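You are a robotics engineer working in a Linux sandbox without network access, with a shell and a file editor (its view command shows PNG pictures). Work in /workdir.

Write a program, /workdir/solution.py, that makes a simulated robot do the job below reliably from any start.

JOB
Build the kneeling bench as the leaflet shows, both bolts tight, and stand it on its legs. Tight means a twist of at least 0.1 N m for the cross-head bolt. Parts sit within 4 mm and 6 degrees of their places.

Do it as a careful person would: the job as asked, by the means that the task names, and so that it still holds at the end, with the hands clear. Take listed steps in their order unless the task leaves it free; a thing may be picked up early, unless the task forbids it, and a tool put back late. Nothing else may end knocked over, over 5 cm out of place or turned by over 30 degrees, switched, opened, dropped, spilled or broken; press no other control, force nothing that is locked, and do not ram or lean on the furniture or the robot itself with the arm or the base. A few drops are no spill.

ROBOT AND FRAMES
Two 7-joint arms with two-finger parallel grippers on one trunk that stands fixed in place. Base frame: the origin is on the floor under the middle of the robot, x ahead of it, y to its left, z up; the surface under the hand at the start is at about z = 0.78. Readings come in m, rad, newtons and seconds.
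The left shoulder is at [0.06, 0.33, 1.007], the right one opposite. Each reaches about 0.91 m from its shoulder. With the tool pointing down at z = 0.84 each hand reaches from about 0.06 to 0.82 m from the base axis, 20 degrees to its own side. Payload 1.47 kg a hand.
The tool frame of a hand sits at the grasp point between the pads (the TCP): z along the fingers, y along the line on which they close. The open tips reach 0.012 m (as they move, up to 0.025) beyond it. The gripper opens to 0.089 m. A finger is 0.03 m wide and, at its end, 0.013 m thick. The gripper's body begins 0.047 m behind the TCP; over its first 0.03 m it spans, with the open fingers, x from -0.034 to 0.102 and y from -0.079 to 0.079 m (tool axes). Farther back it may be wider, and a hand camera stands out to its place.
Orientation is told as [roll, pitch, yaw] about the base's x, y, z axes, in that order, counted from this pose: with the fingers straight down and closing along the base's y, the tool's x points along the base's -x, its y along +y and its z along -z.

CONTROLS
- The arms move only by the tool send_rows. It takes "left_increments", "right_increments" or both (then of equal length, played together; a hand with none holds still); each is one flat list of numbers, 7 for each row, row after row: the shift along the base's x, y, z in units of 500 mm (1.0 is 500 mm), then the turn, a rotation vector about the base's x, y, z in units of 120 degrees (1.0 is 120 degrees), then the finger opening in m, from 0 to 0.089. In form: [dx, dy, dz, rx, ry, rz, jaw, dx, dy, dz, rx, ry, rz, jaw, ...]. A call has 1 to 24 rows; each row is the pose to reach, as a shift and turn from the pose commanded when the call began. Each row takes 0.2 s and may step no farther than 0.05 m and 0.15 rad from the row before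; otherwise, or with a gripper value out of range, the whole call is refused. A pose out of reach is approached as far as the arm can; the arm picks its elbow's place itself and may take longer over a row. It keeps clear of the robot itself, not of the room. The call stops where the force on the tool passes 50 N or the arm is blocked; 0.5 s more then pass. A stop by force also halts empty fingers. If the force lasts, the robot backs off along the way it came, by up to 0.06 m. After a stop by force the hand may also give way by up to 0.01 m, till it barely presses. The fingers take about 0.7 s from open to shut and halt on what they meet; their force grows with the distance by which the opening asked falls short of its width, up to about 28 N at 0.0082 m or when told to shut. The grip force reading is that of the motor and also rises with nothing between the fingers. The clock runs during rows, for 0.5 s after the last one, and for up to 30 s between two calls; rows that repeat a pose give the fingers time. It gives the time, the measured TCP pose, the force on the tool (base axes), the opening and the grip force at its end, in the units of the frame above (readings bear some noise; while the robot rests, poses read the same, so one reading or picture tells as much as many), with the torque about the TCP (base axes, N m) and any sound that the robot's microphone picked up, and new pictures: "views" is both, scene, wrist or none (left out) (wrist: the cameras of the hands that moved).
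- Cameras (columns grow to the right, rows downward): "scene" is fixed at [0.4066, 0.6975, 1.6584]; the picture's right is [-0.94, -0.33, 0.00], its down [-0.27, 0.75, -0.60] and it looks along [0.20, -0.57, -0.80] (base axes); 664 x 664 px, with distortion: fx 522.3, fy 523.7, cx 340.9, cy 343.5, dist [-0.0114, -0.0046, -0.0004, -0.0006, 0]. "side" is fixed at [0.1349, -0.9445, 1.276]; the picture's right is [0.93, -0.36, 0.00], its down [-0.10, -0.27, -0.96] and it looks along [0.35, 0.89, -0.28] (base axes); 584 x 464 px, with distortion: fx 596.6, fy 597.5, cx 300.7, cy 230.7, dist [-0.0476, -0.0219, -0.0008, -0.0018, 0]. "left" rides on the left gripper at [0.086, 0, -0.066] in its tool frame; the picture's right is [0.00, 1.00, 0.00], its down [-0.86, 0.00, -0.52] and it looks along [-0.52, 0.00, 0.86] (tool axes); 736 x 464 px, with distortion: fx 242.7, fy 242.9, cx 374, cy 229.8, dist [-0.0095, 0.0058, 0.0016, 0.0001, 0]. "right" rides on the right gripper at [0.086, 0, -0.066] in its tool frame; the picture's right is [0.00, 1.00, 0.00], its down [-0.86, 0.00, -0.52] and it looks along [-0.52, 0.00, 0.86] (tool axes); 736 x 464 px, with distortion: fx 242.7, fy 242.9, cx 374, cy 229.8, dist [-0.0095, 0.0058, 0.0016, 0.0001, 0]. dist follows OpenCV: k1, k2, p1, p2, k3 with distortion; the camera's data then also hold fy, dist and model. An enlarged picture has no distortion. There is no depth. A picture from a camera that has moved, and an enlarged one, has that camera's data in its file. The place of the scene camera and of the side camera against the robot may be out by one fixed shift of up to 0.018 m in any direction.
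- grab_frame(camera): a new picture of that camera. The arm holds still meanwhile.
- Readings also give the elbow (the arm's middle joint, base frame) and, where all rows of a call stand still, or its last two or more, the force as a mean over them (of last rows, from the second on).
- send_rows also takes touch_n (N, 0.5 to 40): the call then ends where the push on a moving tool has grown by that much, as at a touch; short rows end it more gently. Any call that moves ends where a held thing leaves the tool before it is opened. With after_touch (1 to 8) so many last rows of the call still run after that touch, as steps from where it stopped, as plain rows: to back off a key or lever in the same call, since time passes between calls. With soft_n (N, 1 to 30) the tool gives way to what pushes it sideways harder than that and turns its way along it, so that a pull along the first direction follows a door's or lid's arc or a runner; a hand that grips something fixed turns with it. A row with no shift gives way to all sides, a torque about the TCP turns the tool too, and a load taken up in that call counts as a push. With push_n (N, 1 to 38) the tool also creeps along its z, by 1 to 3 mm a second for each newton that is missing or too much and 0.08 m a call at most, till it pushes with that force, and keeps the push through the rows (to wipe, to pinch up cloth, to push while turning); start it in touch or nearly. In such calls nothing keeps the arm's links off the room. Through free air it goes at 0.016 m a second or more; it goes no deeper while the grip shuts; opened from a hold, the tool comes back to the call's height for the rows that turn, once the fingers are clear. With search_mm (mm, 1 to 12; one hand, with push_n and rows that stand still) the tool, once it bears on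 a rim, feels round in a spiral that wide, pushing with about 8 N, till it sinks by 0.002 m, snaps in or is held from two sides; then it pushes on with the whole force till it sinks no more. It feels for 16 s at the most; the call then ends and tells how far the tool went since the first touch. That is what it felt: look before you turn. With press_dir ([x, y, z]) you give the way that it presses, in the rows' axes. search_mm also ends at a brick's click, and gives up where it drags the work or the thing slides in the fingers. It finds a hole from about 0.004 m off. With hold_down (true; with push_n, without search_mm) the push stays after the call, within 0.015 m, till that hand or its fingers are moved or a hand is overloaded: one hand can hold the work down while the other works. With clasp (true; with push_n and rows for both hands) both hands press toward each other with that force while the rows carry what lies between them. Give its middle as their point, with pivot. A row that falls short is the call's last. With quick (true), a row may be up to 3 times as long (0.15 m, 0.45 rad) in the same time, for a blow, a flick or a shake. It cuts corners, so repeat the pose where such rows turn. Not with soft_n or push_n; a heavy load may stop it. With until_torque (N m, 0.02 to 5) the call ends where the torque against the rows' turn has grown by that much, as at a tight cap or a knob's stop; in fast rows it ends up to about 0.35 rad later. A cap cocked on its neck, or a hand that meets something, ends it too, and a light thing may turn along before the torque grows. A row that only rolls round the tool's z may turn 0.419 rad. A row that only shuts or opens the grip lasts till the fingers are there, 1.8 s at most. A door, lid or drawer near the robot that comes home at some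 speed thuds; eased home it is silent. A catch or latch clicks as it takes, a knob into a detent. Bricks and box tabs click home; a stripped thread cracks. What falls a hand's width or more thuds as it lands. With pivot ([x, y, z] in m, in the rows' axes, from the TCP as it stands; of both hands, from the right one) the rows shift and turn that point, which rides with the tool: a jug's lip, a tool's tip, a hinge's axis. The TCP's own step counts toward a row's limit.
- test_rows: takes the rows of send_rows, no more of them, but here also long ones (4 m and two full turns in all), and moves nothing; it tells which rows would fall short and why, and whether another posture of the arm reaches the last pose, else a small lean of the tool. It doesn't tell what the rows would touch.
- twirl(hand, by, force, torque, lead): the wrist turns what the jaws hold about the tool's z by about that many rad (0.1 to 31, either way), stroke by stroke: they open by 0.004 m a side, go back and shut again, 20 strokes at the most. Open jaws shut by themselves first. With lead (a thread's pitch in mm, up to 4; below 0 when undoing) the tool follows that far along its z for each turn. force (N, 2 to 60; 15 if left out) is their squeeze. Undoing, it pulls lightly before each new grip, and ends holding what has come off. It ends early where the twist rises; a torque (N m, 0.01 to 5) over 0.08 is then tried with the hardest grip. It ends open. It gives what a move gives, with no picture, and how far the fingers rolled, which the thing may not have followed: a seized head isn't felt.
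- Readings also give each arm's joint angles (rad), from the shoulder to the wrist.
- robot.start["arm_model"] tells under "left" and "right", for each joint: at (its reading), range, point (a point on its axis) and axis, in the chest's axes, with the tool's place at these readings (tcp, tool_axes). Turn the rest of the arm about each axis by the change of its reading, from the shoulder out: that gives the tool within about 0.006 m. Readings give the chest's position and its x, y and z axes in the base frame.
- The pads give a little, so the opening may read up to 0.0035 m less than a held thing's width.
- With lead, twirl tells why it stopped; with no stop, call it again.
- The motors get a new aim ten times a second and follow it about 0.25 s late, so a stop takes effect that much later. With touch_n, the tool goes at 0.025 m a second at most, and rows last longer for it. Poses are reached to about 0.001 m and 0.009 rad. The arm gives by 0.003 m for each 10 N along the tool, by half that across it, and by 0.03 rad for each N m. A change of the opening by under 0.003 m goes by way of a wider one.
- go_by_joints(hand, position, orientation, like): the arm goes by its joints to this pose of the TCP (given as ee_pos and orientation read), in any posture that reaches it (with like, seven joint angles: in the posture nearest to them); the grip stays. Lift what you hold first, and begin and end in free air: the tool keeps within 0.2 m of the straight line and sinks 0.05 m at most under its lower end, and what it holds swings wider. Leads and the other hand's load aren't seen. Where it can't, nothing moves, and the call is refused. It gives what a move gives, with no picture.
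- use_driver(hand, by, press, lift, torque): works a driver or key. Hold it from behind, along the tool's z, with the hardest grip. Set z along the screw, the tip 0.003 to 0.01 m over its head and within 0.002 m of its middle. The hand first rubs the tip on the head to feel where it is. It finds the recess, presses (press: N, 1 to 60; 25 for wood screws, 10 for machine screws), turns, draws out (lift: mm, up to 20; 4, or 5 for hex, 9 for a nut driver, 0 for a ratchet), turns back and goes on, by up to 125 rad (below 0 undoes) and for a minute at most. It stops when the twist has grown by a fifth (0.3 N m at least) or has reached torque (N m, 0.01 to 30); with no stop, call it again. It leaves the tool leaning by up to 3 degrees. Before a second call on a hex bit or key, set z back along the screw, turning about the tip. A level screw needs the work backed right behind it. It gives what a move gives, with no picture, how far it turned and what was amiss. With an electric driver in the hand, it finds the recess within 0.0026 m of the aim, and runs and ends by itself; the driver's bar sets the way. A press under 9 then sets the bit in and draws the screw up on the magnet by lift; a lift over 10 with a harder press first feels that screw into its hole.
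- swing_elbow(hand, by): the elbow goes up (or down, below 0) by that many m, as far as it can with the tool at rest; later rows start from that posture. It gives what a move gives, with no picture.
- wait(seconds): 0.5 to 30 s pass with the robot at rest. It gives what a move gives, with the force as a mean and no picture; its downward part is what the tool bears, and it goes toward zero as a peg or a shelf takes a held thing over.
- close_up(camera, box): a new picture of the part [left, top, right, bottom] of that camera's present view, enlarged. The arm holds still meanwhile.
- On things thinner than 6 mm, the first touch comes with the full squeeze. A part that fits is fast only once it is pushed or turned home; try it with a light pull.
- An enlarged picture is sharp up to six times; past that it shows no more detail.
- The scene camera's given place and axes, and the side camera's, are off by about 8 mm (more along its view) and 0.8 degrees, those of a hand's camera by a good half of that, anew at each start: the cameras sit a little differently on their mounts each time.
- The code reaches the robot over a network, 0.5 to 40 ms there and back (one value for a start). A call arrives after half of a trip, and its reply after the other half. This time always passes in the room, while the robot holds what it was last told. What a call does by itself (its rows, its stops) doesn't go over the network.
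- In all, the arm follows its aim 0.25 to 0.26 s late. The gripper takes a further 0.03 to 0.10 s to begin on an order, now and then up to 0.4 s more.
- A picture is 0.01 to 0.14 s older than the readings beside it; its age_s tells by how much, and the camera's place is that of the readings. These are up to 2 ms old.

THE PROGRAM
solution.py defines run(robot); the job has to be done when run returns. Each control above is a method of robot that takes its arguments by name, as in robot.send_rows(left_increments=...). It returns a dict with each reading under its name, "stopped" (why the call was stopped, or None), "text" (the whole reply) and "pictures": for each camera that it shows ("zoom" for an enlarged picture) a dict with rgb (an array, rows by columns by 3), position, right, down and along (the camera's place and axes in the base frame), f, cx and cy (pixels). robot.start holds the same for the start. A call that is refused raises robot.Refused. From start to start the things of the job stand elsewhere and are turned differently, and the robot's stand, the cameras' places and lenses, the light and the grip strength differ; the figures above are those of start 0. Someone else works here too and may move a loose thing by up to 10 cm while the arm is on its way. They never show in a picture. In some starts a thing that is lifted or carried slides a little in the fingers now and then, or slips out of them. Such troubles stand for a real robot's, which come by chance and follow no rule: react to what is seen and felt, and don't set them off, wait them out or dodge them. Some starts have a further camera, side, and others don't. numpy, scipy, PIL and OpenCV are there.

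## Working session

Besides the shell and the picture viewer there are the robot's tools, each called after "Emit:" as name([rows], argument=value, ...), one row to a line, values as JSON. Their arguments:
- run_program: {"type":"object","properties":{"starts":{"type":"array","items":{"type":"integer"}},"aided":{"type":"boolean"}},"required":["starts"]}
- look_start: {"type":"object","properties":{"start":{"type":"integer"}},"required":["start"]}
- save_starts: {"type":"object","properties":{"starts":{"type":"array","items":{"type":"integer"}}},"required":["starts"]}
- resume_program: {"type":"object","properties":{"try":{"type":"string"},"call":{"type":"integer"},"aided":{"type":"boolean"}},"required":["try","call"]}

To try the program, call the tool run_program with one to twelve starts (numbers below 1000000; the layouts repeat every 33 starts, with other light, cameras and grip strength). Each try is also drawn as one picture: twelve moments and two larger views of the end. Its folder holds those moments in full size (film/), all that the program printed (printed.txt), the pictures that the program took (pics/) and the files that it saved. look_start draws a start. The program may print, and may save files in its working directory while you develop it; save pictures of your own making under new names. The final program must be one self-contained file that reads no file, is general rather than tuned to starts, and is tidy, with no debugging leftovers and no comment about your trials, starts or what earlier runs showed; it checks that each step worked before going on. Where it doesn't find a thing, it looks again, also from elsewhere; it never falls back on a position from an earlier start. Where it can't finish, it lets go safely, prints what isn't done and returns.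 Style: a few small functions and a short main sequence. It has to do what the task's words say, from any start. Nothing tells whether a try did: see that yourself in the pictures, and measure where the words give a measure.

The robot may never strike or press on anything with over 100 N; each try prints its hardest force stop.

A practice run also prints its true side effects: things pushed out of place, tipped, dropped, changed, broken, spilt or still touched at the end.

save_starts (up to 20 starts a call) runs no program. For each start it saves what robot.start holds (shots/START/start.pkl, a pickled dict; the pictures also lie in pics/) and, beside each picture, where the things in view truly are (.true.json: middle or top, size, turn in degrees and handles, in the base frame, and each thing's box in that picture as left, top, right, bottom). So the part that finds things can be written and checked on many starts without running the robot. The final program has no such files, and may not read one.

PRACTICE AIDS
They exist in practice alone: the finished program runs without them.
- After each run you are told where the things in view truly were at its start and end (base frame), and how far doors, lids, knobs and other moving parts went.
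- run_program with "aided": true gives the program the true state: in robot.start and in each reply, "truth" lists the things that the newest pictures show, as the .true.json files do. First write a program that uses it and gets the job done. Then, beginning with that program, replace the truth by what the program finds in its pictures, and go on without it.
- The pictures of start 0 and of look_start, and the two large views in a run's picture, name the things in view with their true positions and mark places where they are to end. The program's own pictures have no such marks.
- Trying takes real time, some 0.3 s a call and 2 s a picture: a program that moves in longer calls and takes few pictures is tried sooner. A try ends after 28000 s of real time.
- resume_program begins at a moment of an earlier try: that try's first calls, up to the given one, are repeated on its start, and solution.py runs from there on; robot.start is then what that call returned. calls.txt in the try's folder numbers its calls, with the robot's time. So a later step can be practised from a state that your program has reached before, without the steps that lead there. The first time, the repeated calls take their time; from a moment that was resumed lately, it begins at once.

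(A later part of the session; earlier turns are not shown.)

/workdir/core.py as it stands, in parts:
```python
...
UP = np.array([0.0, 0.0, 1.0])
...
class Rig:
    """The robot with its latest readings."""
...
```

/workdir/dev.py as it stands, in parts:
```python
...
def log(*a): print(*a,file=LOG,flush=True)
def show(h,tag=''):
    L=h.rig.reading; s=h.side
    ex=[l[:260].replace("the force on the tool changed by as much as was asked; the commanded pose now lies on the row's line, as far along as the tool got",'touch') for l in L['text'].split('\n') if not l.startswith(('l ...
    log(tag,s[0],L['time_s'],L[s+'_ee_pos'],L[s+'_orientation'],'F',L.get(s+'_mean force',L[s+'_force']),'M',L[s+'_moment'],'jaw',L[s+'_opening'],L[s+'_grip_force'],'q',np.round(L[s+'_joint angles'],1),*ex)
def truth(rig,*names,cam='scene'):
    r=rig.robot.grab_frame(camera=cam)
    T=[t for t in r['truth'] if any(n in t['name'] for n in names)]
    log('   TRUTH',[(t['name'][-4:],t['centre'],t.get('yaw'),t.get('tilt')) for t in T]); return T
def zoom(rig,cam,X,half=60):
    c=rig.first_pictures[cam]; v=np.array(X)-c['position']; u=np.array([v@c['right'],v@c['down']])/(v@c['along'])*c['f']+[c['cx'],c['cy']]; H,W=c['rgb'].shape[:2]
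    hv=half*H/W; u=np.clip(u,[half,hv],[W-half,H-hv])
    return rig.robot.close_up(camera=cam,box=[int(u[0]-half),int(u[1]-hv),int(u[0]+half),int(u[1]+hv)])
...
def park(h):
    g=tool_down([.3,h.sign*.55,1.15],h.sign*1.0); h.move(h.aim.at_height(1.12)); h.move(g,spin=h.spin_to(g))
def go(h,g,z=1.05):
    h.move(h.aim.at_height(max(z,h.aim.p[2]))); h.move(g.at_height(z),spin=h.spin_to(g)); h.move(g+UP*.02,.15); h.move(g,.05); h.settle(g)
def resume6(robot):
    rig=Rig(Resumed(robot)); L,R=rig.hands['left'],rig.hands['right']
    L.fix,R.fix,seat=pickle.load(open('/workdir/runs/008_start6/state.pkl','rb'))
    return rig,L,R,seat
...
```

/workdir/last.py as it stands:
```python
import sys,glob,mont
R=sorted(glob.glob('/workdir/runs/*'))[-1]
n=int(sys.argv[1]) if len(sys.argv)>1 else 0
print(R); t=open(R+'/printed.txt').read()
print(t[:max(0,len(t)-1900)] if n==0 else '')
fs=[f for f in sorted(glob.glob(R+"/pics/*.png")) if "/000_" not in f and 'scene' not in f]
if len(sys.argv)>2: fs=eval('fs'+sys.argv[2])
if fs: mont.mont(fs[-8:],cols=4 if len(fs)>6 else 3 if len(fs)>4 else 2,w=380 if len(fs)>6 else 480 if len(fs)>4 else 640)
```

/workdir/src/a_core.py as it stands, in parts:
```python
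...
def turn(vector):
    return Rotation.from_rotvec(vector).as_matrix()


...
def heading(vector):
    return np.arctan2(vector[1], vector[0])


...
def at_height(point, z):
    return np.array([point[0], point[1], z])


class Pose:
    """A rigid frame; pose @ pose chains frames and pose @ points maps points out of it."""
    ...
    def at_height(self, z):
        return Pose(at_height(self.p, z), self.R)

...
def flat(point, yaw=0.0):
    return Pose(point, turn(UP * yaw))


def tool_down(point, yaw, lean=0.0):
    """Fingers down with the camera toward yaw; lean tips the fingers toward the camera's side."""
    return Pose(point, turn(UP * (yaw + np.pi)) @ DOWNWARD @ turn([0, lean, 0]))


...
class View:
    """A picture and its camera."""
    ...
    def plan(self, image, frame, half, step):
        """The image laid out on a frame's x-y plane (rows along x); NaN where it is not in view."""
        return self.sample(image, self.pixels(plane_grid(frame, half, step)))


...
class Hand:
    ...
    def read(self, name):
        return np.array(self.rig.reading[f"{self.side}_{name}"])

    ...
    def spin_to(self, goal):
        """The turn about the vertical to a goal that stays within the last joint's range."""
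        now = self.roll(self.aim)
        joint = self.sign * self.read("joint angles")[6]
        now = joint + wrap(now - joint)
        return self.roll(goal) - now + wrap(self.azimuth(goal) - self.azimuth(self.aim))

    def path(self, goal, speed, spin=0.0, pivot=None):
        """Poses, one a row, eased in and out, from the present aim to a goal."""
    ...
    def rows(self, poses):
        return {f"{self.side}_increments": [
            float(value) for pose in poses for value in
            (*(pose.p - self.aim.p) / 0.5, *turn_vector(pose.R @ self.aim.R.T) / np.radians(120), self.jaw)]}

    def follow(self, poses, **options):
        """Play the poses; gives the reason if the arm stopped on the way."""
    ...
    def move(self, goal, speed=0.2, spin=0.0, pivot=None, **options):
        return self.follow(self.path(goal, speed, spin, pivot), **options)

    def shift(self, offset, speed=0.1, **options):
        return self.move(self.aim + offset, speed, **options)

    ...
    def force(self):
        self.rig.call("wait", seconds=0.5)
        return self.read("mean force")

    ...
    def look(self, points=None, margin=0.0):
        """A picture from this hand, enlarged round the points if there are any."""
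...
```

```bash
cd /workdir && cat $(ls -d runs/* | tail -1)/log.txt | sed 's/ q \[[^]]*\]//; s/array//g' | cut -c1-320
```

```text
touch l 257.6 [0.3606, -0.0231, 1.0107] [0.0, 0.004, -3.123] F [-0.5, -0.6, -1.9] M [-0.03, -0.04, -0.06] jaw 0.0422 27.7 stopped in row 6 (left hand): touch
[(0.818, 177.0), (0.988, 1.0), (0.884, 0.1)]
push 3 l 259.4 [0.3605, -0.0227, 1.0106] [0.003, 0.005, -3.121] F [0.0, -0.02, 0.12] M [-0.07, 0.04, 0.03] jaw 0.0422 27.3
[(0.818, 177.0), (0.988, 1.0), (0.884, 0.1)]
push 5 l 261.1 [0.3606, -0.0229, 1.0106] [0.001, 0.005, -3.122] F [0.15, -0.26, 2.03] M [-0.03, -0.04, -0.01] jaw 0.0422 27.4
[(0.818, 177.0), (0.988, 1.0), (0.884, 0.1)]
push 7 l 262.9 [0.3606, -0.0231, 1.0102] [0.001, 0.005, -3.121] F [-0.1, -0.17, 3.27] M [-0.01, 0.04, 0.0] jaw 0.0422 28.0
[(0.818, 47.0), (0.987, 1.0), (0.883, -130.9)]
push 9 l 264.7 [0.3607, -0.0234, 1.0096] [0.0, 0.004, -3.121] F [-0.58, 0.2, 4.81] M [0.06, 0.05, 0.0] jaw 0.0422 28.1
[(0.817, 63.0), (0.986, 1.0), (0.882, -474.8)]
push 10 l 266.5 [0.3606, -0.0232, 1.008] [0.002, 0.004, -3.121] F [-0.63, 0.28, 5.85] M [0.02, 0.06, 0.01] jaw 0.0422 28.1
[(0.816, -84.0), (0.985, 1.0), (0.881, -982.3)]
push 12 l 268.2 [0.3609, -0.0233, 1.0063] [0.0, 0.004, -3.121] F [-0.86, 0.33, 7.61] M [0.09, 0.13, -0.01] jaw 0.0422 27.8
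[(0.814, -55.0), (0.983, 1.0), (0.879, -1673.3)]
run l 272.6 [0.362, -0.023, 1.0044] [0.005, 0.007, 3.103] F [0.1, 1.8, 13.1] M [0.41, 0.38, 0.05] jaw 0.0422 27.9
[(0.812, 179.0), (0.982, -2.0), (0.879, -3013.0)]
run l 277.0 [0.3608, -0.0235, 1.0032] [0.0, 0.007, 3.04] F [-0.6, 2.0, 15.2] M [0.6, 0.06, 0.04] jaw 0.0422 28.1
[(0.812, 179.0), (0.982, -6.0), (0.878, -4081.5)]
run l 278.1 [0.3608, -0.0235, 1.0032] [-0.002, 0.007, 3.035] F [0.8, -0.1, 3.8] M [-0.04, -0.08, 0.01] jaw 0.0422 27.7 stops so far: 1, the hardest at 50 N stopped in row 3 (left hand): the force on the tool passed its limit at 50 N (the readings are from after the stop); the commanded pose is now the measured one
[(0.812, 179.0), (0.982, -6.0), (0.879, -4296.7)]
run l 282.9 [0.3612, -0.0237, 1.0029] [-0.005, 0.009, 2.977] F [-1.1, 1.1, 12.7] M [0.24, 0.13, 0.03] jaw 0.0422 27.8 stops so far: 1, the hardest at 50 N
[(0.812, 179.0), (0.982, -9.0), (0.879, -5358.8)]
run l 283.9 [0.3611, -0.0234, 1.0029] [-0.004, 0.009, 2.977] F [0.1, 0.0, 2.2] M [-0.03, -0.09, 0.02] jaw 0.0422 28.2 stops so far: 2, the hardest at 50 N stopped in row 2 (left hand): the force on the tool passed its limit at 50 N (the readings are from after the stop); the commanded pose is now the measured one
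[(0.812, 179.0), (0.982, -9.0), (0.879, -5546.7)]
run l 288.2 [0.3613, -0.0238, 1.0029] [-0.005, 0.009, 2.925] F [-0.1, 0.1, 3.2] M [-0.04, -0.07, 0.03] jaw 0.0422 28.2 stops so far: 3, the hardest at 50 N stopped in row 15 (left hand): the force on the tool passed its limit at 50 N (the readings are from after the stop); the commanded pose is now the measured one
[(0.812, 179.0), (0.982, -12.0), (0.879, -6446.9)]
```

```bash
cd /workdir && tail -1 runs/017_start6/calls.txt; cat > solution.py <<'E'
import sys; sys.path.insert(0,'/workdir')
from dev import *
PROF=np.array([[0,.08,0],[0,-.08,0],[0,.08,-.02],[0,-.08,-.02],[0,.065,.162],[0,-.065,.139]])
def bench(seat,th,clear):
    R=turn([-th,0,0]); P=PROF@R.T
    return seat@Pose([0,-(P[:,1].min()+P[:,1].max())/2,-.02+clear-P[:,2].min()],R)
def swing(h,seat,grip,a,b,clear=.012):
    n=int(abs(b-a)/.07)+1
    h.move(bench(seat,a,clear)@grip,.05); log(h.force())
    P=[bench(seat,t,clear)@grip for t in np.linspace(a,b,n+1)[1:]]
    for k in range(0,n,6):
        s=h.follow(P[k:k+6]); show(h,'swing'); truth(h.rig,'seat')
        if s: break
def run(robot):
    rig,L,R,seat=resume6(robot)
    park(L); seat=flat([.364,.063,.8],np.radians(86))
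    h=R; h.jaw=.05
    g=tool_down(seat@[0,0,.004+.0245],heading(-seat.x)); go(h,g); h.grip(0); show(h,'bar')
    grip=seat.inv@h.pose
    swing(h,seat,grip,0,np.radians(92)); zoom(rig,'side',seat.p,200)
    h.shift(-UP*.03,.02,touch_n=6); show(h,'down'); h.grip(.06); show(h,'open'); truth(rig,'seat','leg')
    h.shift(-h.aim.z*.04,.05); zoom(rig,'side',seat.p,200)
    h.shift(UP*.2); show(h,'up')
    b=bench(seat,np.radians(95.3),0)
    t=[t for t in truth(rig,'seat')][0]; b=b+(np.array(t['centre'])-b@[0,0,-.01])
    grip=Pose([0,-.08+.032,-.01],np.array([[-1,0,0],[0,0,1],[0,1,0]]).T); g=b@grip; log(g.R)
    h.jaw=.045; h.move(g+(-g.z*.12)); show(h,'over'); h.look(); h.move(g,.08); h.grip(0); show(h,'edge')
    swing(h,seat,grip,np.radians(95.3),np.radians(190)); zoom(rig,'side',seat.p,200)
    h.shift(-UP*.03,.02,touch_n=6); show(h,'down'); h.grip(.05); show(h,'open'); truth(rig,'seat','leg')
    h.shift(-h.aim.z*.07,.05); show(h,'back'); zoom(rig,'side',seat.p,200)
    h.shift(UP*.15)
E
```

```text
224 396.4 s grab_frame
```

Emit:
resume_program(try="runs/017_start6", call=224, aided=true)

```text
start 6: the program crashed; ended at 404 s after 19 calls; force stops 1, the hardest at 50 N; side effects: kb bar is still touched; picture: runs/019_start6/film.png
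truly, at the start (base frame, m): bench seat middle [0.366, 0.062, 0.79], turned -93.0 degrees; bench leg middle [0.576, 0.197, 0.881], turned -85.0 degrees; bench leg middle [0.582, 0.127, 0.881], turned 95.0 degrees; locking bar middle [0.634, 0.339, 0.789], turned 1.0 degrees; cross-head bolt middle [0.508, 0.0, 0.799], turned 33.0 degrees; cross-head bolt middle [0.651, 0.294, 0.799], turned 29.0 degrees; electric cross screwdriver middle [0.36, 0.415, 0.939], turned 1.0 degrees; cross screwdriver middle [0.443, 0.417, 0.881], turned 1.0 degrees; way bar (green end pushed in: it drives in; red: o middle [0.36, 0.411, 0.888], slid to 0.005 (shut -0.005, open 0.005); electric cross screwdriver shaft middle [0.359, 0.416, 0.835], turned to 0.0 degrees (shut 0.0, open 360.0); tool block middle [0.402, 0.417, 0.815], turned 1.0 degrees; leg holder middle [0.581, 0.137, 0.795], turned -85.0 degrees
truly, at the end (base frame, m): bench seat middle [0.419, 0.058, 0.858], turned -94.0 degrees; bench leg middle [0.366, 0.222, 0.914], turned -94.0 degrees; bench leg middle [0.346, -0.097, 0.915], turned -94.0 degrees; locking bar middle [0.398, 0.06, 0.877], turned -94.0 degrees; cross-head bolt middle [0.397, -0.025, 0.873], turned 178.0 degrees; cross-head bolt middle [0.662, 0.275, 0.784], turned 29.0 degrees; leg holder middle [0.581, 0.137, 0.795], turned -85.0 degrees; electric cross screwdriver middle [0.357, 0.414, 0.939], turned 2.0 degrees; way bar (green end pushed in: it drives in; red: o middle [0.358, 0.409, 0.888], slid to 0.005 (shut -0.005, open 0.005); cross screwdriver middle [0.443, 0.417, 0.881], turned 1.0 degrees; electric cross screwdriver shaft middle [0.359, 0.415, 0.835], turned to -8809.2 degrees (shut 0.0, open 360.0); tool block middle [0.402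, 0.416, 0.815], turned 1.0 degrees; left prop table drawer middle [0.622, 0.288, 0.663], slid to 0.0 (shut 0.0, open 0.705)
truly, parts that move: way bar (green end pushed in: it drives in; red: o slides from -5 (shut) to 5 (open) mm: 5 at the start, 5 to 5 on the way, 5 at the end; electric cross screwdriver shaft turns from 0 (shut) to 360 (open) degrees: 0 at the start, -8809.3 to 0.1 on the way, -8809.2 at the end; left prop table drawer slides from 0 (shut) to 705 (open) mm: 0 at the start, 0 to 0 on the way, 0 at the end
Traceback (most recent call last):
  File "solution.py", line 20, in run
    swing(h,seat,grip,0,np.radians(92)); zoom(rig,'side',seat.p,200)
    ~~~~~^^^^^^^^^^^^^^^^^^^^^^^^^^^^^^
  File "solution.py", line 12, in swing
    s=h.follow(P[k:k+6]); show(h,'swing'); truth(h.rig,'seat')
  File "/workdir/core.py", line 216, in follow
    reply = self.rig.call("send_rows", **self.rows(poses[:count]), **options)
  File "/workdir/core.py", line 281, in call
    self.reading = getattr(self.robot, name)(**arguments)
                   ~~~~~~~~~~~~~~~~~~~~~~~~~^^^^^^^^^^^^^
Refused: row 1 steps farther than a row can; nothing moved
```

```bash
cd /workdir && cat $(ls -d runs/* | tail -1)/log.txt | sed 's/array//g; s/stops so far[^N]*N//' | cut -c1-320; python last.py 1 '[-6:]'
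```

```text
bar r 396.0 [0.3645, 0.0633, 0.8287] [0.0, -0.003, 1.503] F [1.57, -0.09, 0.22] M [0.1, -0.05, 0.0] jaw 0.036 27.4 q [ 0.3  0.4  0.7  2.1 -0.3  0.8  2.8] 
[  0.05   0.12 -10.69]
swing r 401.3 [0.3746, 0.0634, 0.8696] [-0.417, -0.003, 1.504] F [0.8, 0.3, -11.4] M [0.02, 0.03, 0.04] jaw 0.036 27.9 q [ 2.3  0.6 -1.4  2.3  0.4  0.6  2.4] 
   TRUTH [('seat', [0.39, 0.062, 0.834], -94.0, 24)]
swing r 403.6 [0.3908, 0.0607, 0.8839] [-0.836, 0.003, 1.503] F [-0.2, -1.1, -11.5] M [0.06, 0.07, -0.08] jaw 0.036 28.0 q [ 2.5  0.9 -1.4  2.4  0.2  0.3  2.7] 
   TRUTH [('seat', [0.419, 0.058, 0.857], -94.0, 48)]
swing r 404.4 [0.3908, 0.061, 0.8843] [-0.836, 0.002, 1.505] F [-0.5, -0.9, -10.5] M [0.01, 0.05, 0.01] jaw 0.036 28.1 q [ 2.5  0.9 -1.4  2.4  0.2  0.3  2.7] right hand out of reach, approached as far as the arm can: row 1 (row 1: the arm would meet the robot's body; short by 0.002 m and 0.07 rad) 
   TRUTH [('seat', [0.419, 0.058, 0.858], -94.0, 48)]
/workdir/runs/019_start6
```

View /workdir/pics/m.png

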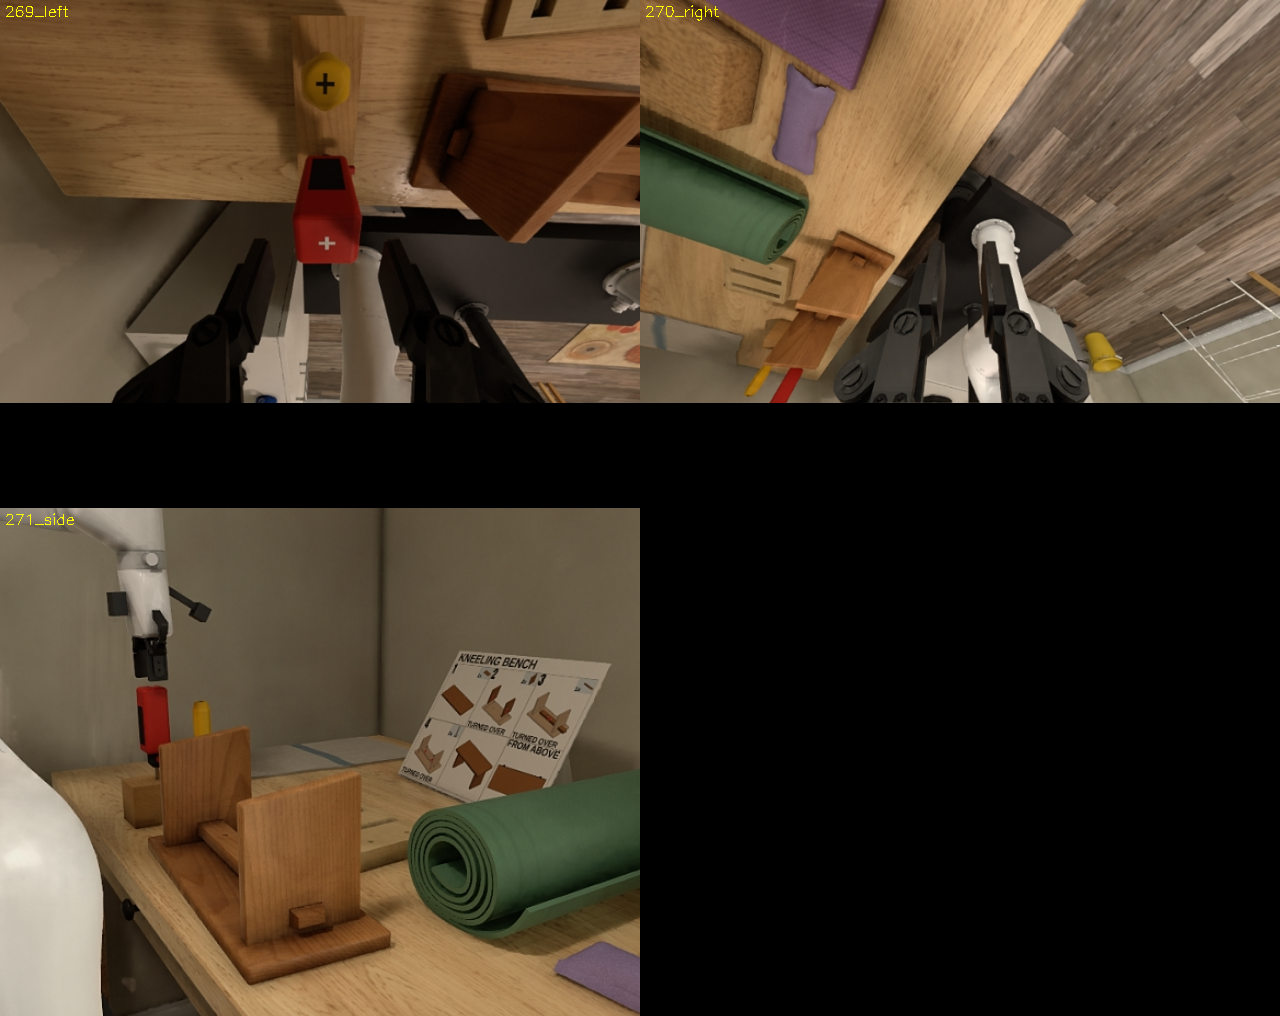

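```bash
cd /workdir && cat > solution.py <<'E'
import sys,re; sys.path.insert(0,'/workdir')
from dev import *
PROF=np.array([[0,.08,0],[0,-.08,0],[0,.08,-.02],[0,-.08,-.02],[0,.065,.162],[0,-.065,.162]])
def bench(seat,th,clear):
    R=turn([-th,0,0]); P=PROF@R.T
    return seat@Pose([0,-(P[:,1].min()+P[:,1].max())/2,-.02+clear-P[:,2].min()],R)
def test(h,poses):
    r=h.robot.test_rows(**h.rows(poses))['text']
    return 'ok' if 'every row' in r else re.sub(r'.*fall short: ','',r.replace('\n',' '))[:230]
def run(robot):
    rig=Rig(robot); L,R=rig.hands['left'],rig.hands['right']
    park(L); park(R)
    for h in (L,R):
        g=tool_down([.4,h.sign*.1,1.1],0); h.move(g,spin=h.spin_to(g)); show(h)
        for x,y in ((.31,-.18),(.33,-.06),(.366,.06),(.35,.15),(.42,0),(.5,.12)):
            seat=flat([x,y,.8],np.pi/2)
            for s in (1,-1):
                g=tool_down(seat@[0,0,.0285],s*np.pi/2); grip=seat.inv@g
                A=[g.at_height(1.1),g]+[bench(seat,t,.012)@grip for t in np.radians([0,15,30,45,60,75,92])]
                grip=Pose([0,-.08+.032,-.01],np.array([[s,0,0],[0,0,-s],[0,1,0]]).T)
                B=[bench(seat,t,.012)@grip for t in np.radians([95,110,125,140,155,170,180])]; B=[B[0].at_height(1.1)]+B
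                log(h.side,x,y,s,'A',test(h,A)); log('             B',test(h,B))
        park(h)
E
```

```text
(no output)
```

Emit:
run_program(starts=[6])

```text
start 6: the program ran to its end; ended at 34 s after 60 calls; force stops 0; side effects: none; picture: runs/020_start6/film.png
truly, at the start (base frame, m): bench seat middle [0.366, 0.062, 0.79], turned -93.0 degrees; bench leg middle [0.576, 0.197, 0.881], turned -85.0 degrees; bench leg middle [0.582, 0.127, 0.881], turned 95.0 degrees; locking bar middle [0.634, 0.339, 0.789], turned 1.0 degrees; cross-head bolt middle [0.508, 0.0, 0.799], turned 33.0 degrees; cross-head bolt middle [0.651, 0.294, 0.799], turned 29.0 degrees; electric cross screwdriver middle [0.36, 0.415, 0.939], turned 1.0 degrees; cross screwdriver middle [0.443, 0.417, 0.881], turned 1.0 degrees; way bar (green end pushed in: it drives in; red: o middle [0.36, 0.411, 0.888], slid to 0.005 (shut -0.005, open 0.005); electric cross screwdriver shaft middle [0.359, 0.416, 0.835], turned to 0.0 degrees (shut 0.0, open 360.0); tool block middle [0.402, 0.417, 0.815], turned 1.0 degrees; leg holder middle [0.581, 0.137, 0.795], turned -85.0 degrees
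truly, at the end (base frame, m): bench seat middle [0.366, 0.062, 0.79], turned -93.0 degrees; bench leg middle [0.576, 0.197, 0.881], turned -85.0 degrees; bench leg middle [0.582, 0.127, 0.881], turned 95.0 degrees; locking bar middle [0.634, 0.339, 0.789], turned 1.0 degrees; cross-head bolt middle [0.508, 0.0, 0.799], turned 33.0 degrees; cross-head bolt middle [0.651, 0.294, 0.799], turned 29.0 degrees; electric cross screwdriver middle [0.36, 0.415, 0.939], turned 1.0 degrees; way bar (green end pushed in: it drives in; red: o middle [0.36, 0.411, 0.888], slid to 0.005 (shut -0.005, open 0.005); cross screwdriver middle [0.443, 0.417, 0.881], turned 1.0 degrees; electric cross screwdriver shaft middle [0.359, 0.416, 0.835], turned to 0.0 degrees (shut 0.0, open 360.0); tool block middle [0.402, 0.417, 0.815], turned 1.0 degrees
truly, parts that move: way bar (green end pushed in: it drives in; red: o slides from -5 (shut) to 5 (open) mm: 5 at the start, 5 to 5 on the way, 5 at the end; electric cross screwdriver shaft turns from 0 (shut) to 360 (open) degrees: 0 at the start, 0 to 0 on the way, 0 at the end
```

```bash
cd /workdir && cat $(ls -d runs/* | tail -1)/log.txt | sed "s/the arm would meet the robot's body/BODY/g; s/short by//g" | cut -c1-200
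```

```text
 l 20.8 [0.4004, 0.1018, 1.0994] [-0.002, 0.005, 3.14] F [0.0, -0.6, -0.2] M [0.01, 0.03, 0.04] jaw 0.089 0.1 q [ 0.3 -0.2  0.3  1.9  0.1  1.5  0.5]
left 0.31 -0.18 1 A row 7, 8, 9 (row 7: BODY;  0.008 m and 0.244 rad; another posture of the arm reaches the last pose)
             B row 6, 7, 8 (row 6: BODY;  0.02 m and 0.209 rad; no clear posture reaches the last pose from here; it does with the tool turned by [0.0, -0.262, 0.0] rad about the base axes)
left 0.31 -0.18 -1 A row 7, 8, 9 (row 7: the arm would meet the other arm;  0.007 m and 0.227 rad; another posture of the arm reaches the last pose)
             B row 6, 7, 8 (row 6: the arm would meet the other arm;  0.019 m and 0.209 rad; no clear posture reaches the last pose from here; it does with the tool turned by [0.0, -0.262, 0.0] rad ab
left 0.33 -0.06 1 A row 7, 8, 9 (row 7: BODY;  0.004 m and 0.14 rad; another posture of the arm reaches the last pose)
             B ok
left 0.33 -0.06 -1 A ok
             B ok
left 0.366 0.06 1 A row 8, 9 (row 8: BODY;  0.003 m and 0.105 rad; another posture of the arm reaches the last pose)
             B row 7, 8 (row 7: BODY;  0.014 m and 0.14 rad; another posture of the arm reaches the last pose)
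left 0.366 0.06 -1 A ok
             B ok
left 0.35 0.15 1 A row 6, 7, 8, 9 (row 6: BODY;  0.003 m and 0.07 rad; another posture of the arm reaches the last pose)
             B row 6, 7, 8 (row 6: BODY;  0.006 m and 0.07 rad; no clear posture reaches the last pose from here; it does with the tool turned by [0.0, 0.262, 0.0] rad about the base axes)
left 0.35 0.15 -1 A ok
             B ok
left 0.42 0 1 A row 9 (row 9: BODY;  0.012 m and 0.367 rad; another posture of the arm reaches the last pose)
             B ok
left 0.42 0 -1 A ok
             B ok
left 0.5 0.12 1 A ok
             B ok
left 0.5 0.12 -1 A ok
             B ok
 r 28.9 [0.3996, -0.0988, 1.099] [0.0, -0.004, -3.138] F [-0.5, 0.2, -1.4] M [0.01, -0.04, 0.01] jaw 0.089 0.1 q [ 0.1 -0.2  0.4  1.9  0.1  1.5  0.5]
right 0.31 -0.18 1 A ok
             B row 7, 8 (row 7: BODY;  0.029 m and 0.279 rad; no clear posture reaches the last pose from here; it does with the tool turned by [0.0, 0.0, -0.262] rad about the base axes)
right 0.31 -0.18 -1 A row 7, 8, 9 (row 7: joint 4, 7 at its end (1 is at the shoulder);  0.011 m and 0.314 rad; no clear posture reaches the last pose from here; it does with the tool turned by [0.0, 
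             B row 6, 7, 8 (row 6: joint 4, 7 at its end (1 is at the shoulder);  0.008 m and 0.087 rad; no clear posture reaches the last pose from here; it does with the tool turned by [0.0, 0.0, -0
right 0.33 -0.06 1 A ok
             B ok
right 0.33 -0.06 -1 A ok
             B row 7, 8 (row 7: BODY;  0.02 m and 0.192 rad; another posture of the arm reaches the last pose)
right 0.366 0.06 1 A ok
             B ok
right 0.366 0.06 -1 A row 8, 9 (row 8: BODY;  0.009 m and 0.314 rad; another posture of the arm reaches the last pose)
             B ok
right 0.35 0.15 1 A ok
             B row 7, 8 (row 7: the arm would meet the other arm;  0.021 m and 0.209 rad; no clear posture reaches the last pose from here; it does with the tool turned by [0.0, 0.192, 0.192] rad abou
right 0.35 0.15 -1 A row 7, 8, 9 (row 7: BODY;  0.004 m and 0.122 rad; another posture of the arm reaches the last pose)
             B row 6, 7, 8 (row 6: BODY;  0.012 m and 0.14 rad; no clear posture reaches the last pose from here; it does with the tool turned by [0.0, -0.262, 0.0] rad about the base axes)
right 0.42 0 1 A ok
             B ok
right 0.42 0 -1 A row 8, 9 (row 8: BODY;  0.002 m and 0.07 rad; another posture of the arm reaches the last pose)
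             B ok
right 0.5 0.12 1 A ok
             B row 1, 2 (row 1: the arm is stretched;  0.041 m and 0.209 rad; another posture of the arm reaches the last pose)
right 0.5 0.12 -1 A ok
             B row 1, 2, 7, 8 (row 1: the arm is stretched;  0.036 m and 0.192 rad; another posture of the arm reaches the last pose)
```

```bash
cd /workdir && cat >> dev.py <<'E'
import json,cv2
def load(path,shift=np.zeros(3),fix=np.zeros(6)):
    j={k:(np.array(v) if isinstance(v,list) else v) for k,v in json.load(open(path[:-4]+'.json')).items()}; j['rgb']=cv2.imread(path)[...,::-1].copy(); return View(j,shift,fix)
E
python - <<'E'
from dev import *
v=load('runs/019_start6/pics/271_side.png'); seat=flat([.364,.063,.8],np.radians(86))
fr=seat@Pose([-.169,0,.08],np.array([[0,0,-1],[0,1,0],[1,0,0]]).T)
im=np.nan_to_num(v.plan(v.rgb.astype(np.float32),fr,(.12,.1),.0005))[...,::-1].astype(np.uint8).copy()
for a in range(0,im.shape[0],40): cv2.line(im,(0,a),(480,a),(0,255,0)); cv2.putText(im,str(200-a//2),(2,a-2),0,.4,(0,255,255))
cv2.putText(im,'+y (robot side) ->',(200,470),0,.5,(255,255,255)); cv2.imwrite('pics/m.png',im)
E
cat > solution.py <<'E'
import sys; sys.path.insert(0,'/workdir')
from dev import *
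PROF=np.array([[0,.08,0],[0,-.08,0],[0,.08,-.02],[0,-.08,-.02],[0,.065,.139],[0,-.065,.162]])
E
```

```text
(no output)
```

View /workdir/pics/m.png

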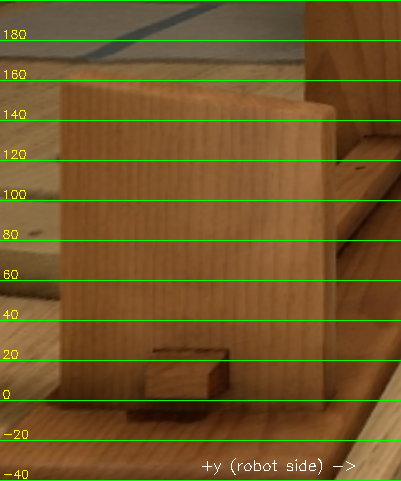

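```bash
cd /workdir && cat >> solution.py <<'E'
def bench(seat,th,clear):
    R=turn([-th,0,0]); P=PROF@R.T
    return seat@Pose([0,-(P[:,1].min()+P[:,1].max())/2,-.02+clear-P[:,2].min()],R)
def swing(h,seat,grip,a,b,clear=.012):
    n=int(abs(b-a)/.07)+1
    h.move(bench(seat,a,clear)@grip,.05); log(h.force())
    P=[bench(seat,t,clear)@grip for t in np.linspace(a,b,n+1)[1:]]
    for k in range(0,n,8):
        s=h.follow(P[k:k+8]); show(h,'swing'); truth(h.rig,'seat'); log(h.read('elbow'))
        if s: break
def run(robot):
    rig,L,R,seat=resume6(robot)
    seat=flat([.364,.063,.8],np.radians(86))
    h=L; h.jaw=.05
    g=tool_down(seat@[0,0,.004+.0245],heading(-seat.x)); go(h,g,1.1); h.grip(0); show(h,'bar')
    grip=seat.inv@h.pose
    swing(h,seat,grip,0,np.radians(92)); zoom(rig,'side',seat.p,200)
    h.shift(-UP*.03,.02,touch_n=6); show(h,'down'); h.grip(.06); show(h,'open'); truth(rig,'seat','leg')
    h.shift(-h.aim.z*.04,.05); zoom(rig,'side',seat.p,200)
    h.shift(UP*.2); show(h,'up')
    b=bench(seat,np.radians(96),0)
    t=[t for t in truth(rig,'seat')][0]; b=b+(np.array(t['centre'])-b@[0,0,-.01])
    grip=Pose([0,-.08+.032,-.01],np.array([[-1,0,0],[0,0,1],[0,1,0]]).T); g=b@grip
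    h.jaw=.045; h.move(g+(-g.z*.12)); show(h,'over'); h.look(); h.move(g,.08); h.grip(0); show(h,'edge')
    swing(h,seat,grip,np.radians(96),np.radians(171)); zoom(rig,'side',seat.p,200)
    h.shift(-UP*.03,.02,touch_n=6); show(h,'down'); h.grip(.05); show(h,'open'); truth(rig,'seat','leg')
    h.shift(-h.aim.z*.07,.05); show(h,'back'); zoom(rig,'side',seat.p,200)
    h.shift(UP*.15); h.look()
E
```

```text
(no output)
```

Emit:
resume_program(try="runs/017_start6", call=224, aided=true)

```text
start 6: the program ran to its end; ended at 432 s after 45 calls; force stops 0; side effects: none; picture: runs/021_start6/film.png
truly, at the start (base frame, m): bench seat middle [0.366, 0.062, 0.79], turned -93.0 degrees; bench leg middle [0.576, 0.197, 0.881], turned -85.0 degrees; bench leg middle [0.582, 0.127, 0.881], turned 95.0 degrees; locking bar middle [0.634, 0.339, 0.789], turned 1.0 degrees; cross-head bolt middle [0.508, 0.0, 0.799], turned 33.0 degrees; cross-head bolt middle [0.651, 0.294, 0.799], turned 29.0 degrees; electric cross screwdriver middle [0.36, 0.415, 0.939], turned 1.0 degrees; cross screwdriver middle [0.443, 0.417, 0.881], turned 1.0 degrees; way bar (green end pushed in: it drives in; red: o middle [0.36, 0.411, 0.888], slid to 0.005 (shut -0.005, open 0.005); electric cross screwdriver shaft middle [0.359, 0.416, 0.835], turned to 0.0 degrees (shut 0.0, open 360.0); tool block middle [0.402, 0.417, 0.815], turned 1.0 degrees; leg holder middle [0.581, 0.137, 0.795], turned -85.0 degrees
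truly, at the end (base frame, m): bench seat middle [0.364, 0.061, 0.941], turned -94.0 degrees; bench leg middle [0.364, 0.222, 0.857], turned -94.0 degrees; bench leg middle [0.34, -0.097, 0.857], turned -94.0 degrees; locking bar middle [0.359, 0.062, 0.913], turned -94.0 degrees; cross-head bolt middle [0.662, 0.275, 0.784], turned 29.0 degrees; electric cross screwdriver middle [0.357, 0.414, 0.939], turned 2.0 degrees; way bar (green end pushed in: it drives in; red: o middle [0.358, 0.409, 0.888], slid to 0.005 (shut -0.005, open 0.005); cross screwdriver middle [0.443, 0.417, 0.881], turned 1.0 degrees
truly, parts that move: way bar (green end pushed in: it drives in; red: o slides from -5 (shut) to 5 (open) mm: 5 at the start, 5 to 5 on the way, 5 at the end; electric cross screwdriver shaft turns from 0 (shut) to 360 (open) degrees: 0 at the start, -8809.2 to 0 on the way, -8809.2 at the end; left prop table drawer slides from 0 (shut) to 705 (open) mm: 0 at the start, 0 to 0 on the way, 0 at the end
```

```bash
cd /workdir && cat $(ls -d runs/* | tail -1)/log.txt | sed 's/array//g; s/stops so far[^N]*N//' | cut -c1-320; python last.py 1 '[-6:]'
```

```text
bar l 393.0 [0.3643, 0.0633, 0.8287] [-0.002, -0.001, 1.501] F [0.6, -0.11, 0.24] M [0.08, -0.06, 0.05] jaw 0.0361 28.3 q [ 1.1  0.  -0.3  2.5  0.   0.7 -0.9] 
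[ -0.16  -0.22 -11.03]
swing l 397.3 [0.374, 0.0636, 0.8758] [-0.553, 0.0, 1.51] F [0.0, -0.7, -11.1] M [0.05, 0.07, 0.0] jaw 0.0361 27.9 q [ 0.8 -0.2 -0.1  2.7 -1.   0.4  0. ] 
   TRUTH [('seat', [0.394, 0.062, 0.842], -94.0, 32)]
[0.0533 0.343  1.3025]
swing l 399.5 [0.3875, 0.0613, 0.8854] [-1.115, 0.0, 1.498] F [0.5, -0.3, -11.1] M [-0.02, 0.08, -0.08] jaw 0.0361 27.5 q [ 0.9 -0.1  0.1  2.7 -1.9  0.8  1. ] 
   TRUTH [('seat', [0.422, 0.058, 0.868], -94.0, 64)]
[0.0621 0.319  1.3029]
swing l 401.5 [0.4053, 0.0604, 0.8702] [-1.604, 0.0, 1.501] F [-0.6, 0.3, -11.0] M [-0.01, 0.09, -0.01] jaw 0.0361 28.3 q [ 1.   0.3  0.2  2.7 -2.   1.6  1.4] 
   TRUTH [('seat', [0.444, 0.057, 0.87], -94.0, 92)]
[0.1323 0.2059 1.2654]
down l 403.4 [0.4054, 0.0601, 0.8598] [-1.608, 0.0, 1.505] F [-0.3, 0.4, -9.6] M [0.02, 0.06, -0.03] jaw 0.0361 27.8 q [ 1.   0.4  0.2  2.7 -2.   1.6  1.5]  stopped in row 6 (left hand): touch
open l 404.5 [0.4056, 0.0601, 0.8602] [-1.61, 0.009, 1.506] F [-0.81, 0.01, -2.39] M [-0.01, -0.02, 0.02] jaw 0.06 0.0 q [ 1.   0.4  0.2  2.7 -2.   1.6  1.5] 
   TRUTH [('seat', [0.439, 0.057, 0.861], -94.0, 96), (' leg', [0.366, 0.222, 0.852], -94.0, 96), (' leg', [0.344, -0.097, 0.852], -94.0, 96), ('lder', [0.581, 0.137, 0.795], -85.0, 0)]
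up l 409.4 [0.3651, 0.0633, 1.0587] [-1.607, 0.009, 1.506] F [0.0, 0.3, 0.5] M [0.02, -0.01, 0.01] jaw 0.06 0.0 q [ 1.  -0.5  0.2  2.8 -1.8  1.2  0.9] 
   TRUTH [('seat', [0.439, 0.057, 0.861], -94.0, 96)]
over l 412.8 [0.4208, 0.0583, 1.0277] [-0.101, 0.002, 1.503] F [0.1, -0.4, -0.6] M [0.03, -0.02, -0.02] jaw 0.0452 0.1 q [ 1.3 -0.2 -0.6  2.1 -0.2  1.2 -0.8] 
edge l 416.5 [0.434, 0.0585, 0.9088] [-0.103, 0.002, 1.503] F [0.59, -0.66, -0.37] M [0.03, -0.03, -0.01] jaw 0.0203 27.8 q [ 1.3 -0.  -0.6  2.3 -0.1  0.8 -0.9] 
[ -0.15  -0.44 -11.1 ]
swing l 420.6 [0.395, 0.0611, 0.9721] [-0.64, 0.005, 1.505] F [0.0, -0.6, -12.4] M [0.03, 0.03, 0.0] jaw 0.0203 28.5 q [ 1.2 -0.4 -0.3  2.6 -1.   0.7 -0.1] 
   TRUTH [('seat', [0.424, 0.058, 0.933], -94.0, 127)]
[0.0437 0.4071 1.2977]
swing l 422.7 [0.3413, 0.0647, 0.9712] [-1.192, 0.0, 1.499] F [-0.1, -0.2, -10.7] M [0.01, 0.4, -0.01] jaw 0.0203 28.2 q [ 1.1 -0.5  0.1  2.8 -1.6  1.   0.7] 
   TRUTH [('seat', [0.386, 0.061, 0.953], -94.0, 158)]
[0.0141 0.4148 1.2899]
swing l 424.0 [0.3223, 0.0663, 0.9586] [-1.405, 0.004, 1.496] F [-0.4, 0.2, -10.7] M [0.02, 0.45, -0.02] jaw 0.0203 28.2 q [ 1.1 -0.4  0.3  2.9 -1.6  1.2  1. ] 
   TRUTH [('seat', [0.37, 0.062, 0.95], -94.0, 170)]
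[0.0235 0.3784 1.2998]
down l 425.7 [0.3217, 0.0653, 0.9507] [-1.409, 0.0, 1.494] F [-0.9, -0.1, -9.0] M [0.07, 0.34, -0.06] jaw 0.0203 27.6 q [ 1.1 -0.3  0.3  2.9 -1.7  1.2  1. ]  stopped in row 5 (left hand): touch
open l 426.8 [0.3219, 0.0663, 0.9511] [-1.41, 0.005, 1.501] F [-0.08, -0.07, -2.22] M [0.0, -0.02, 0.02] jaw 0.0494 0.1 q [ 1.1 -0.3  0.3  2.9 -1.6  1.2  1. ] 
   TRUTH [('seat', [0.364, 0.061, 0.941], -94.0, 172), (' leg', [0.364, 0.222, 0.857], -94.0, 172), (' leg', [0.34, -0.097, 0.857], -94.0, 172), ('lder', [0.581, 0.137, 0.795], -85.0, 0)]
back l 429.2 [0.2531, 0.0724, 0.9613] [-1.41, 0.003, 1.499] F [1.0, -0.6, -0.4] M [-0.01, 0.01, -0.04] jaw 0.0494 0.1 q [ 1.3 -0.4  0.4  2.9 -1.3  1.3  0.9] 
/workdir/runs/021_start6
```

View /workdir/pics/m.png

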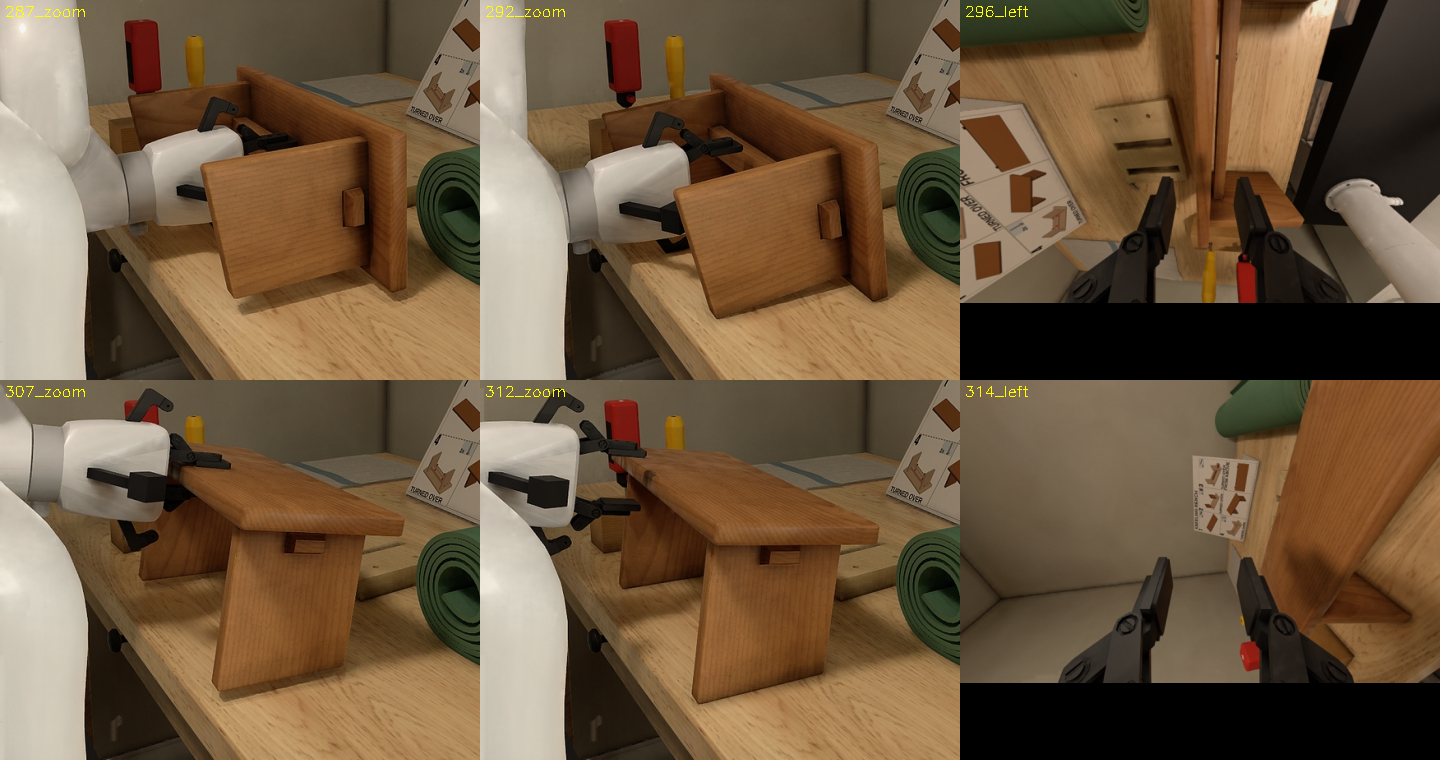

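```bash
cd /workdir && python - <<'E'
import pickle,numpy as np
st=pickle.load(open('shots/6/start.pkl','rb'))
for s in ('left','right'):
    m=st['arm_model'][s]; print(s,{k:v for k,v in m.items() if k!='joints'})
    for j in m['joints']: print(j)
for s in range(20):
    st=pickle.load(open(f'shots/{s}/start.pkl','rb')); print(s,st['left_ee_pos'],st['left_orientation'],st['right_ee_pos'],np.round(st['left_joint angles'],1),np.round(st['right_joint angles'],1),st['chest position'])
E
```

```text
left {'at': [1.17304, -0.63966, -0.63408, 2.05233, -0.36163, 1.62577, -2.52252], 'range': [[-3.05433, 3.05433], [-2.02458, 2.05949], [-3.05433, 3.05433], [-0.05236, 3.15905], [-3.05433, 3.05433], [-1.65806, 3.10669], [-3.05433, 3.05433]], 'point': [[0.06, 0.33, 0.0], [0.06, 0.33, 0.0], [-0.0078, 0.4912, 0.2351], [0.0341, 0.472, 0.2603], [0.3252, 0.2981, 0.3514], [0.3252, 0.2981, 0.3514], [0.3871, 0.254, 0.2544]], 'axis': [[0.0, 0.0, -1.0], [0.9219, 0.3874, 0.0], [0.2312, -0.5503, -0.8023], [0.5586, 0.7503, -0.3536], [-0.8131, 0.5796, -0.0546], [0.5805, 0.8143, -0.0004], [0.0006, 0.0001, 1.0]], 'slides': [False, False, False, False, False, False, False], 'tcp': [0.387, 0.254, 0.1046], 'tool_axes': [[-1.0, 0.0003, 0.0006], [0.0003, 1.0, -0.0001], [-0.0006, -0.0001, -1.0]]}Traceback (most recent call last):
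  File "<stdin>", line 5, in <module>
KeyError: 'joints'
```

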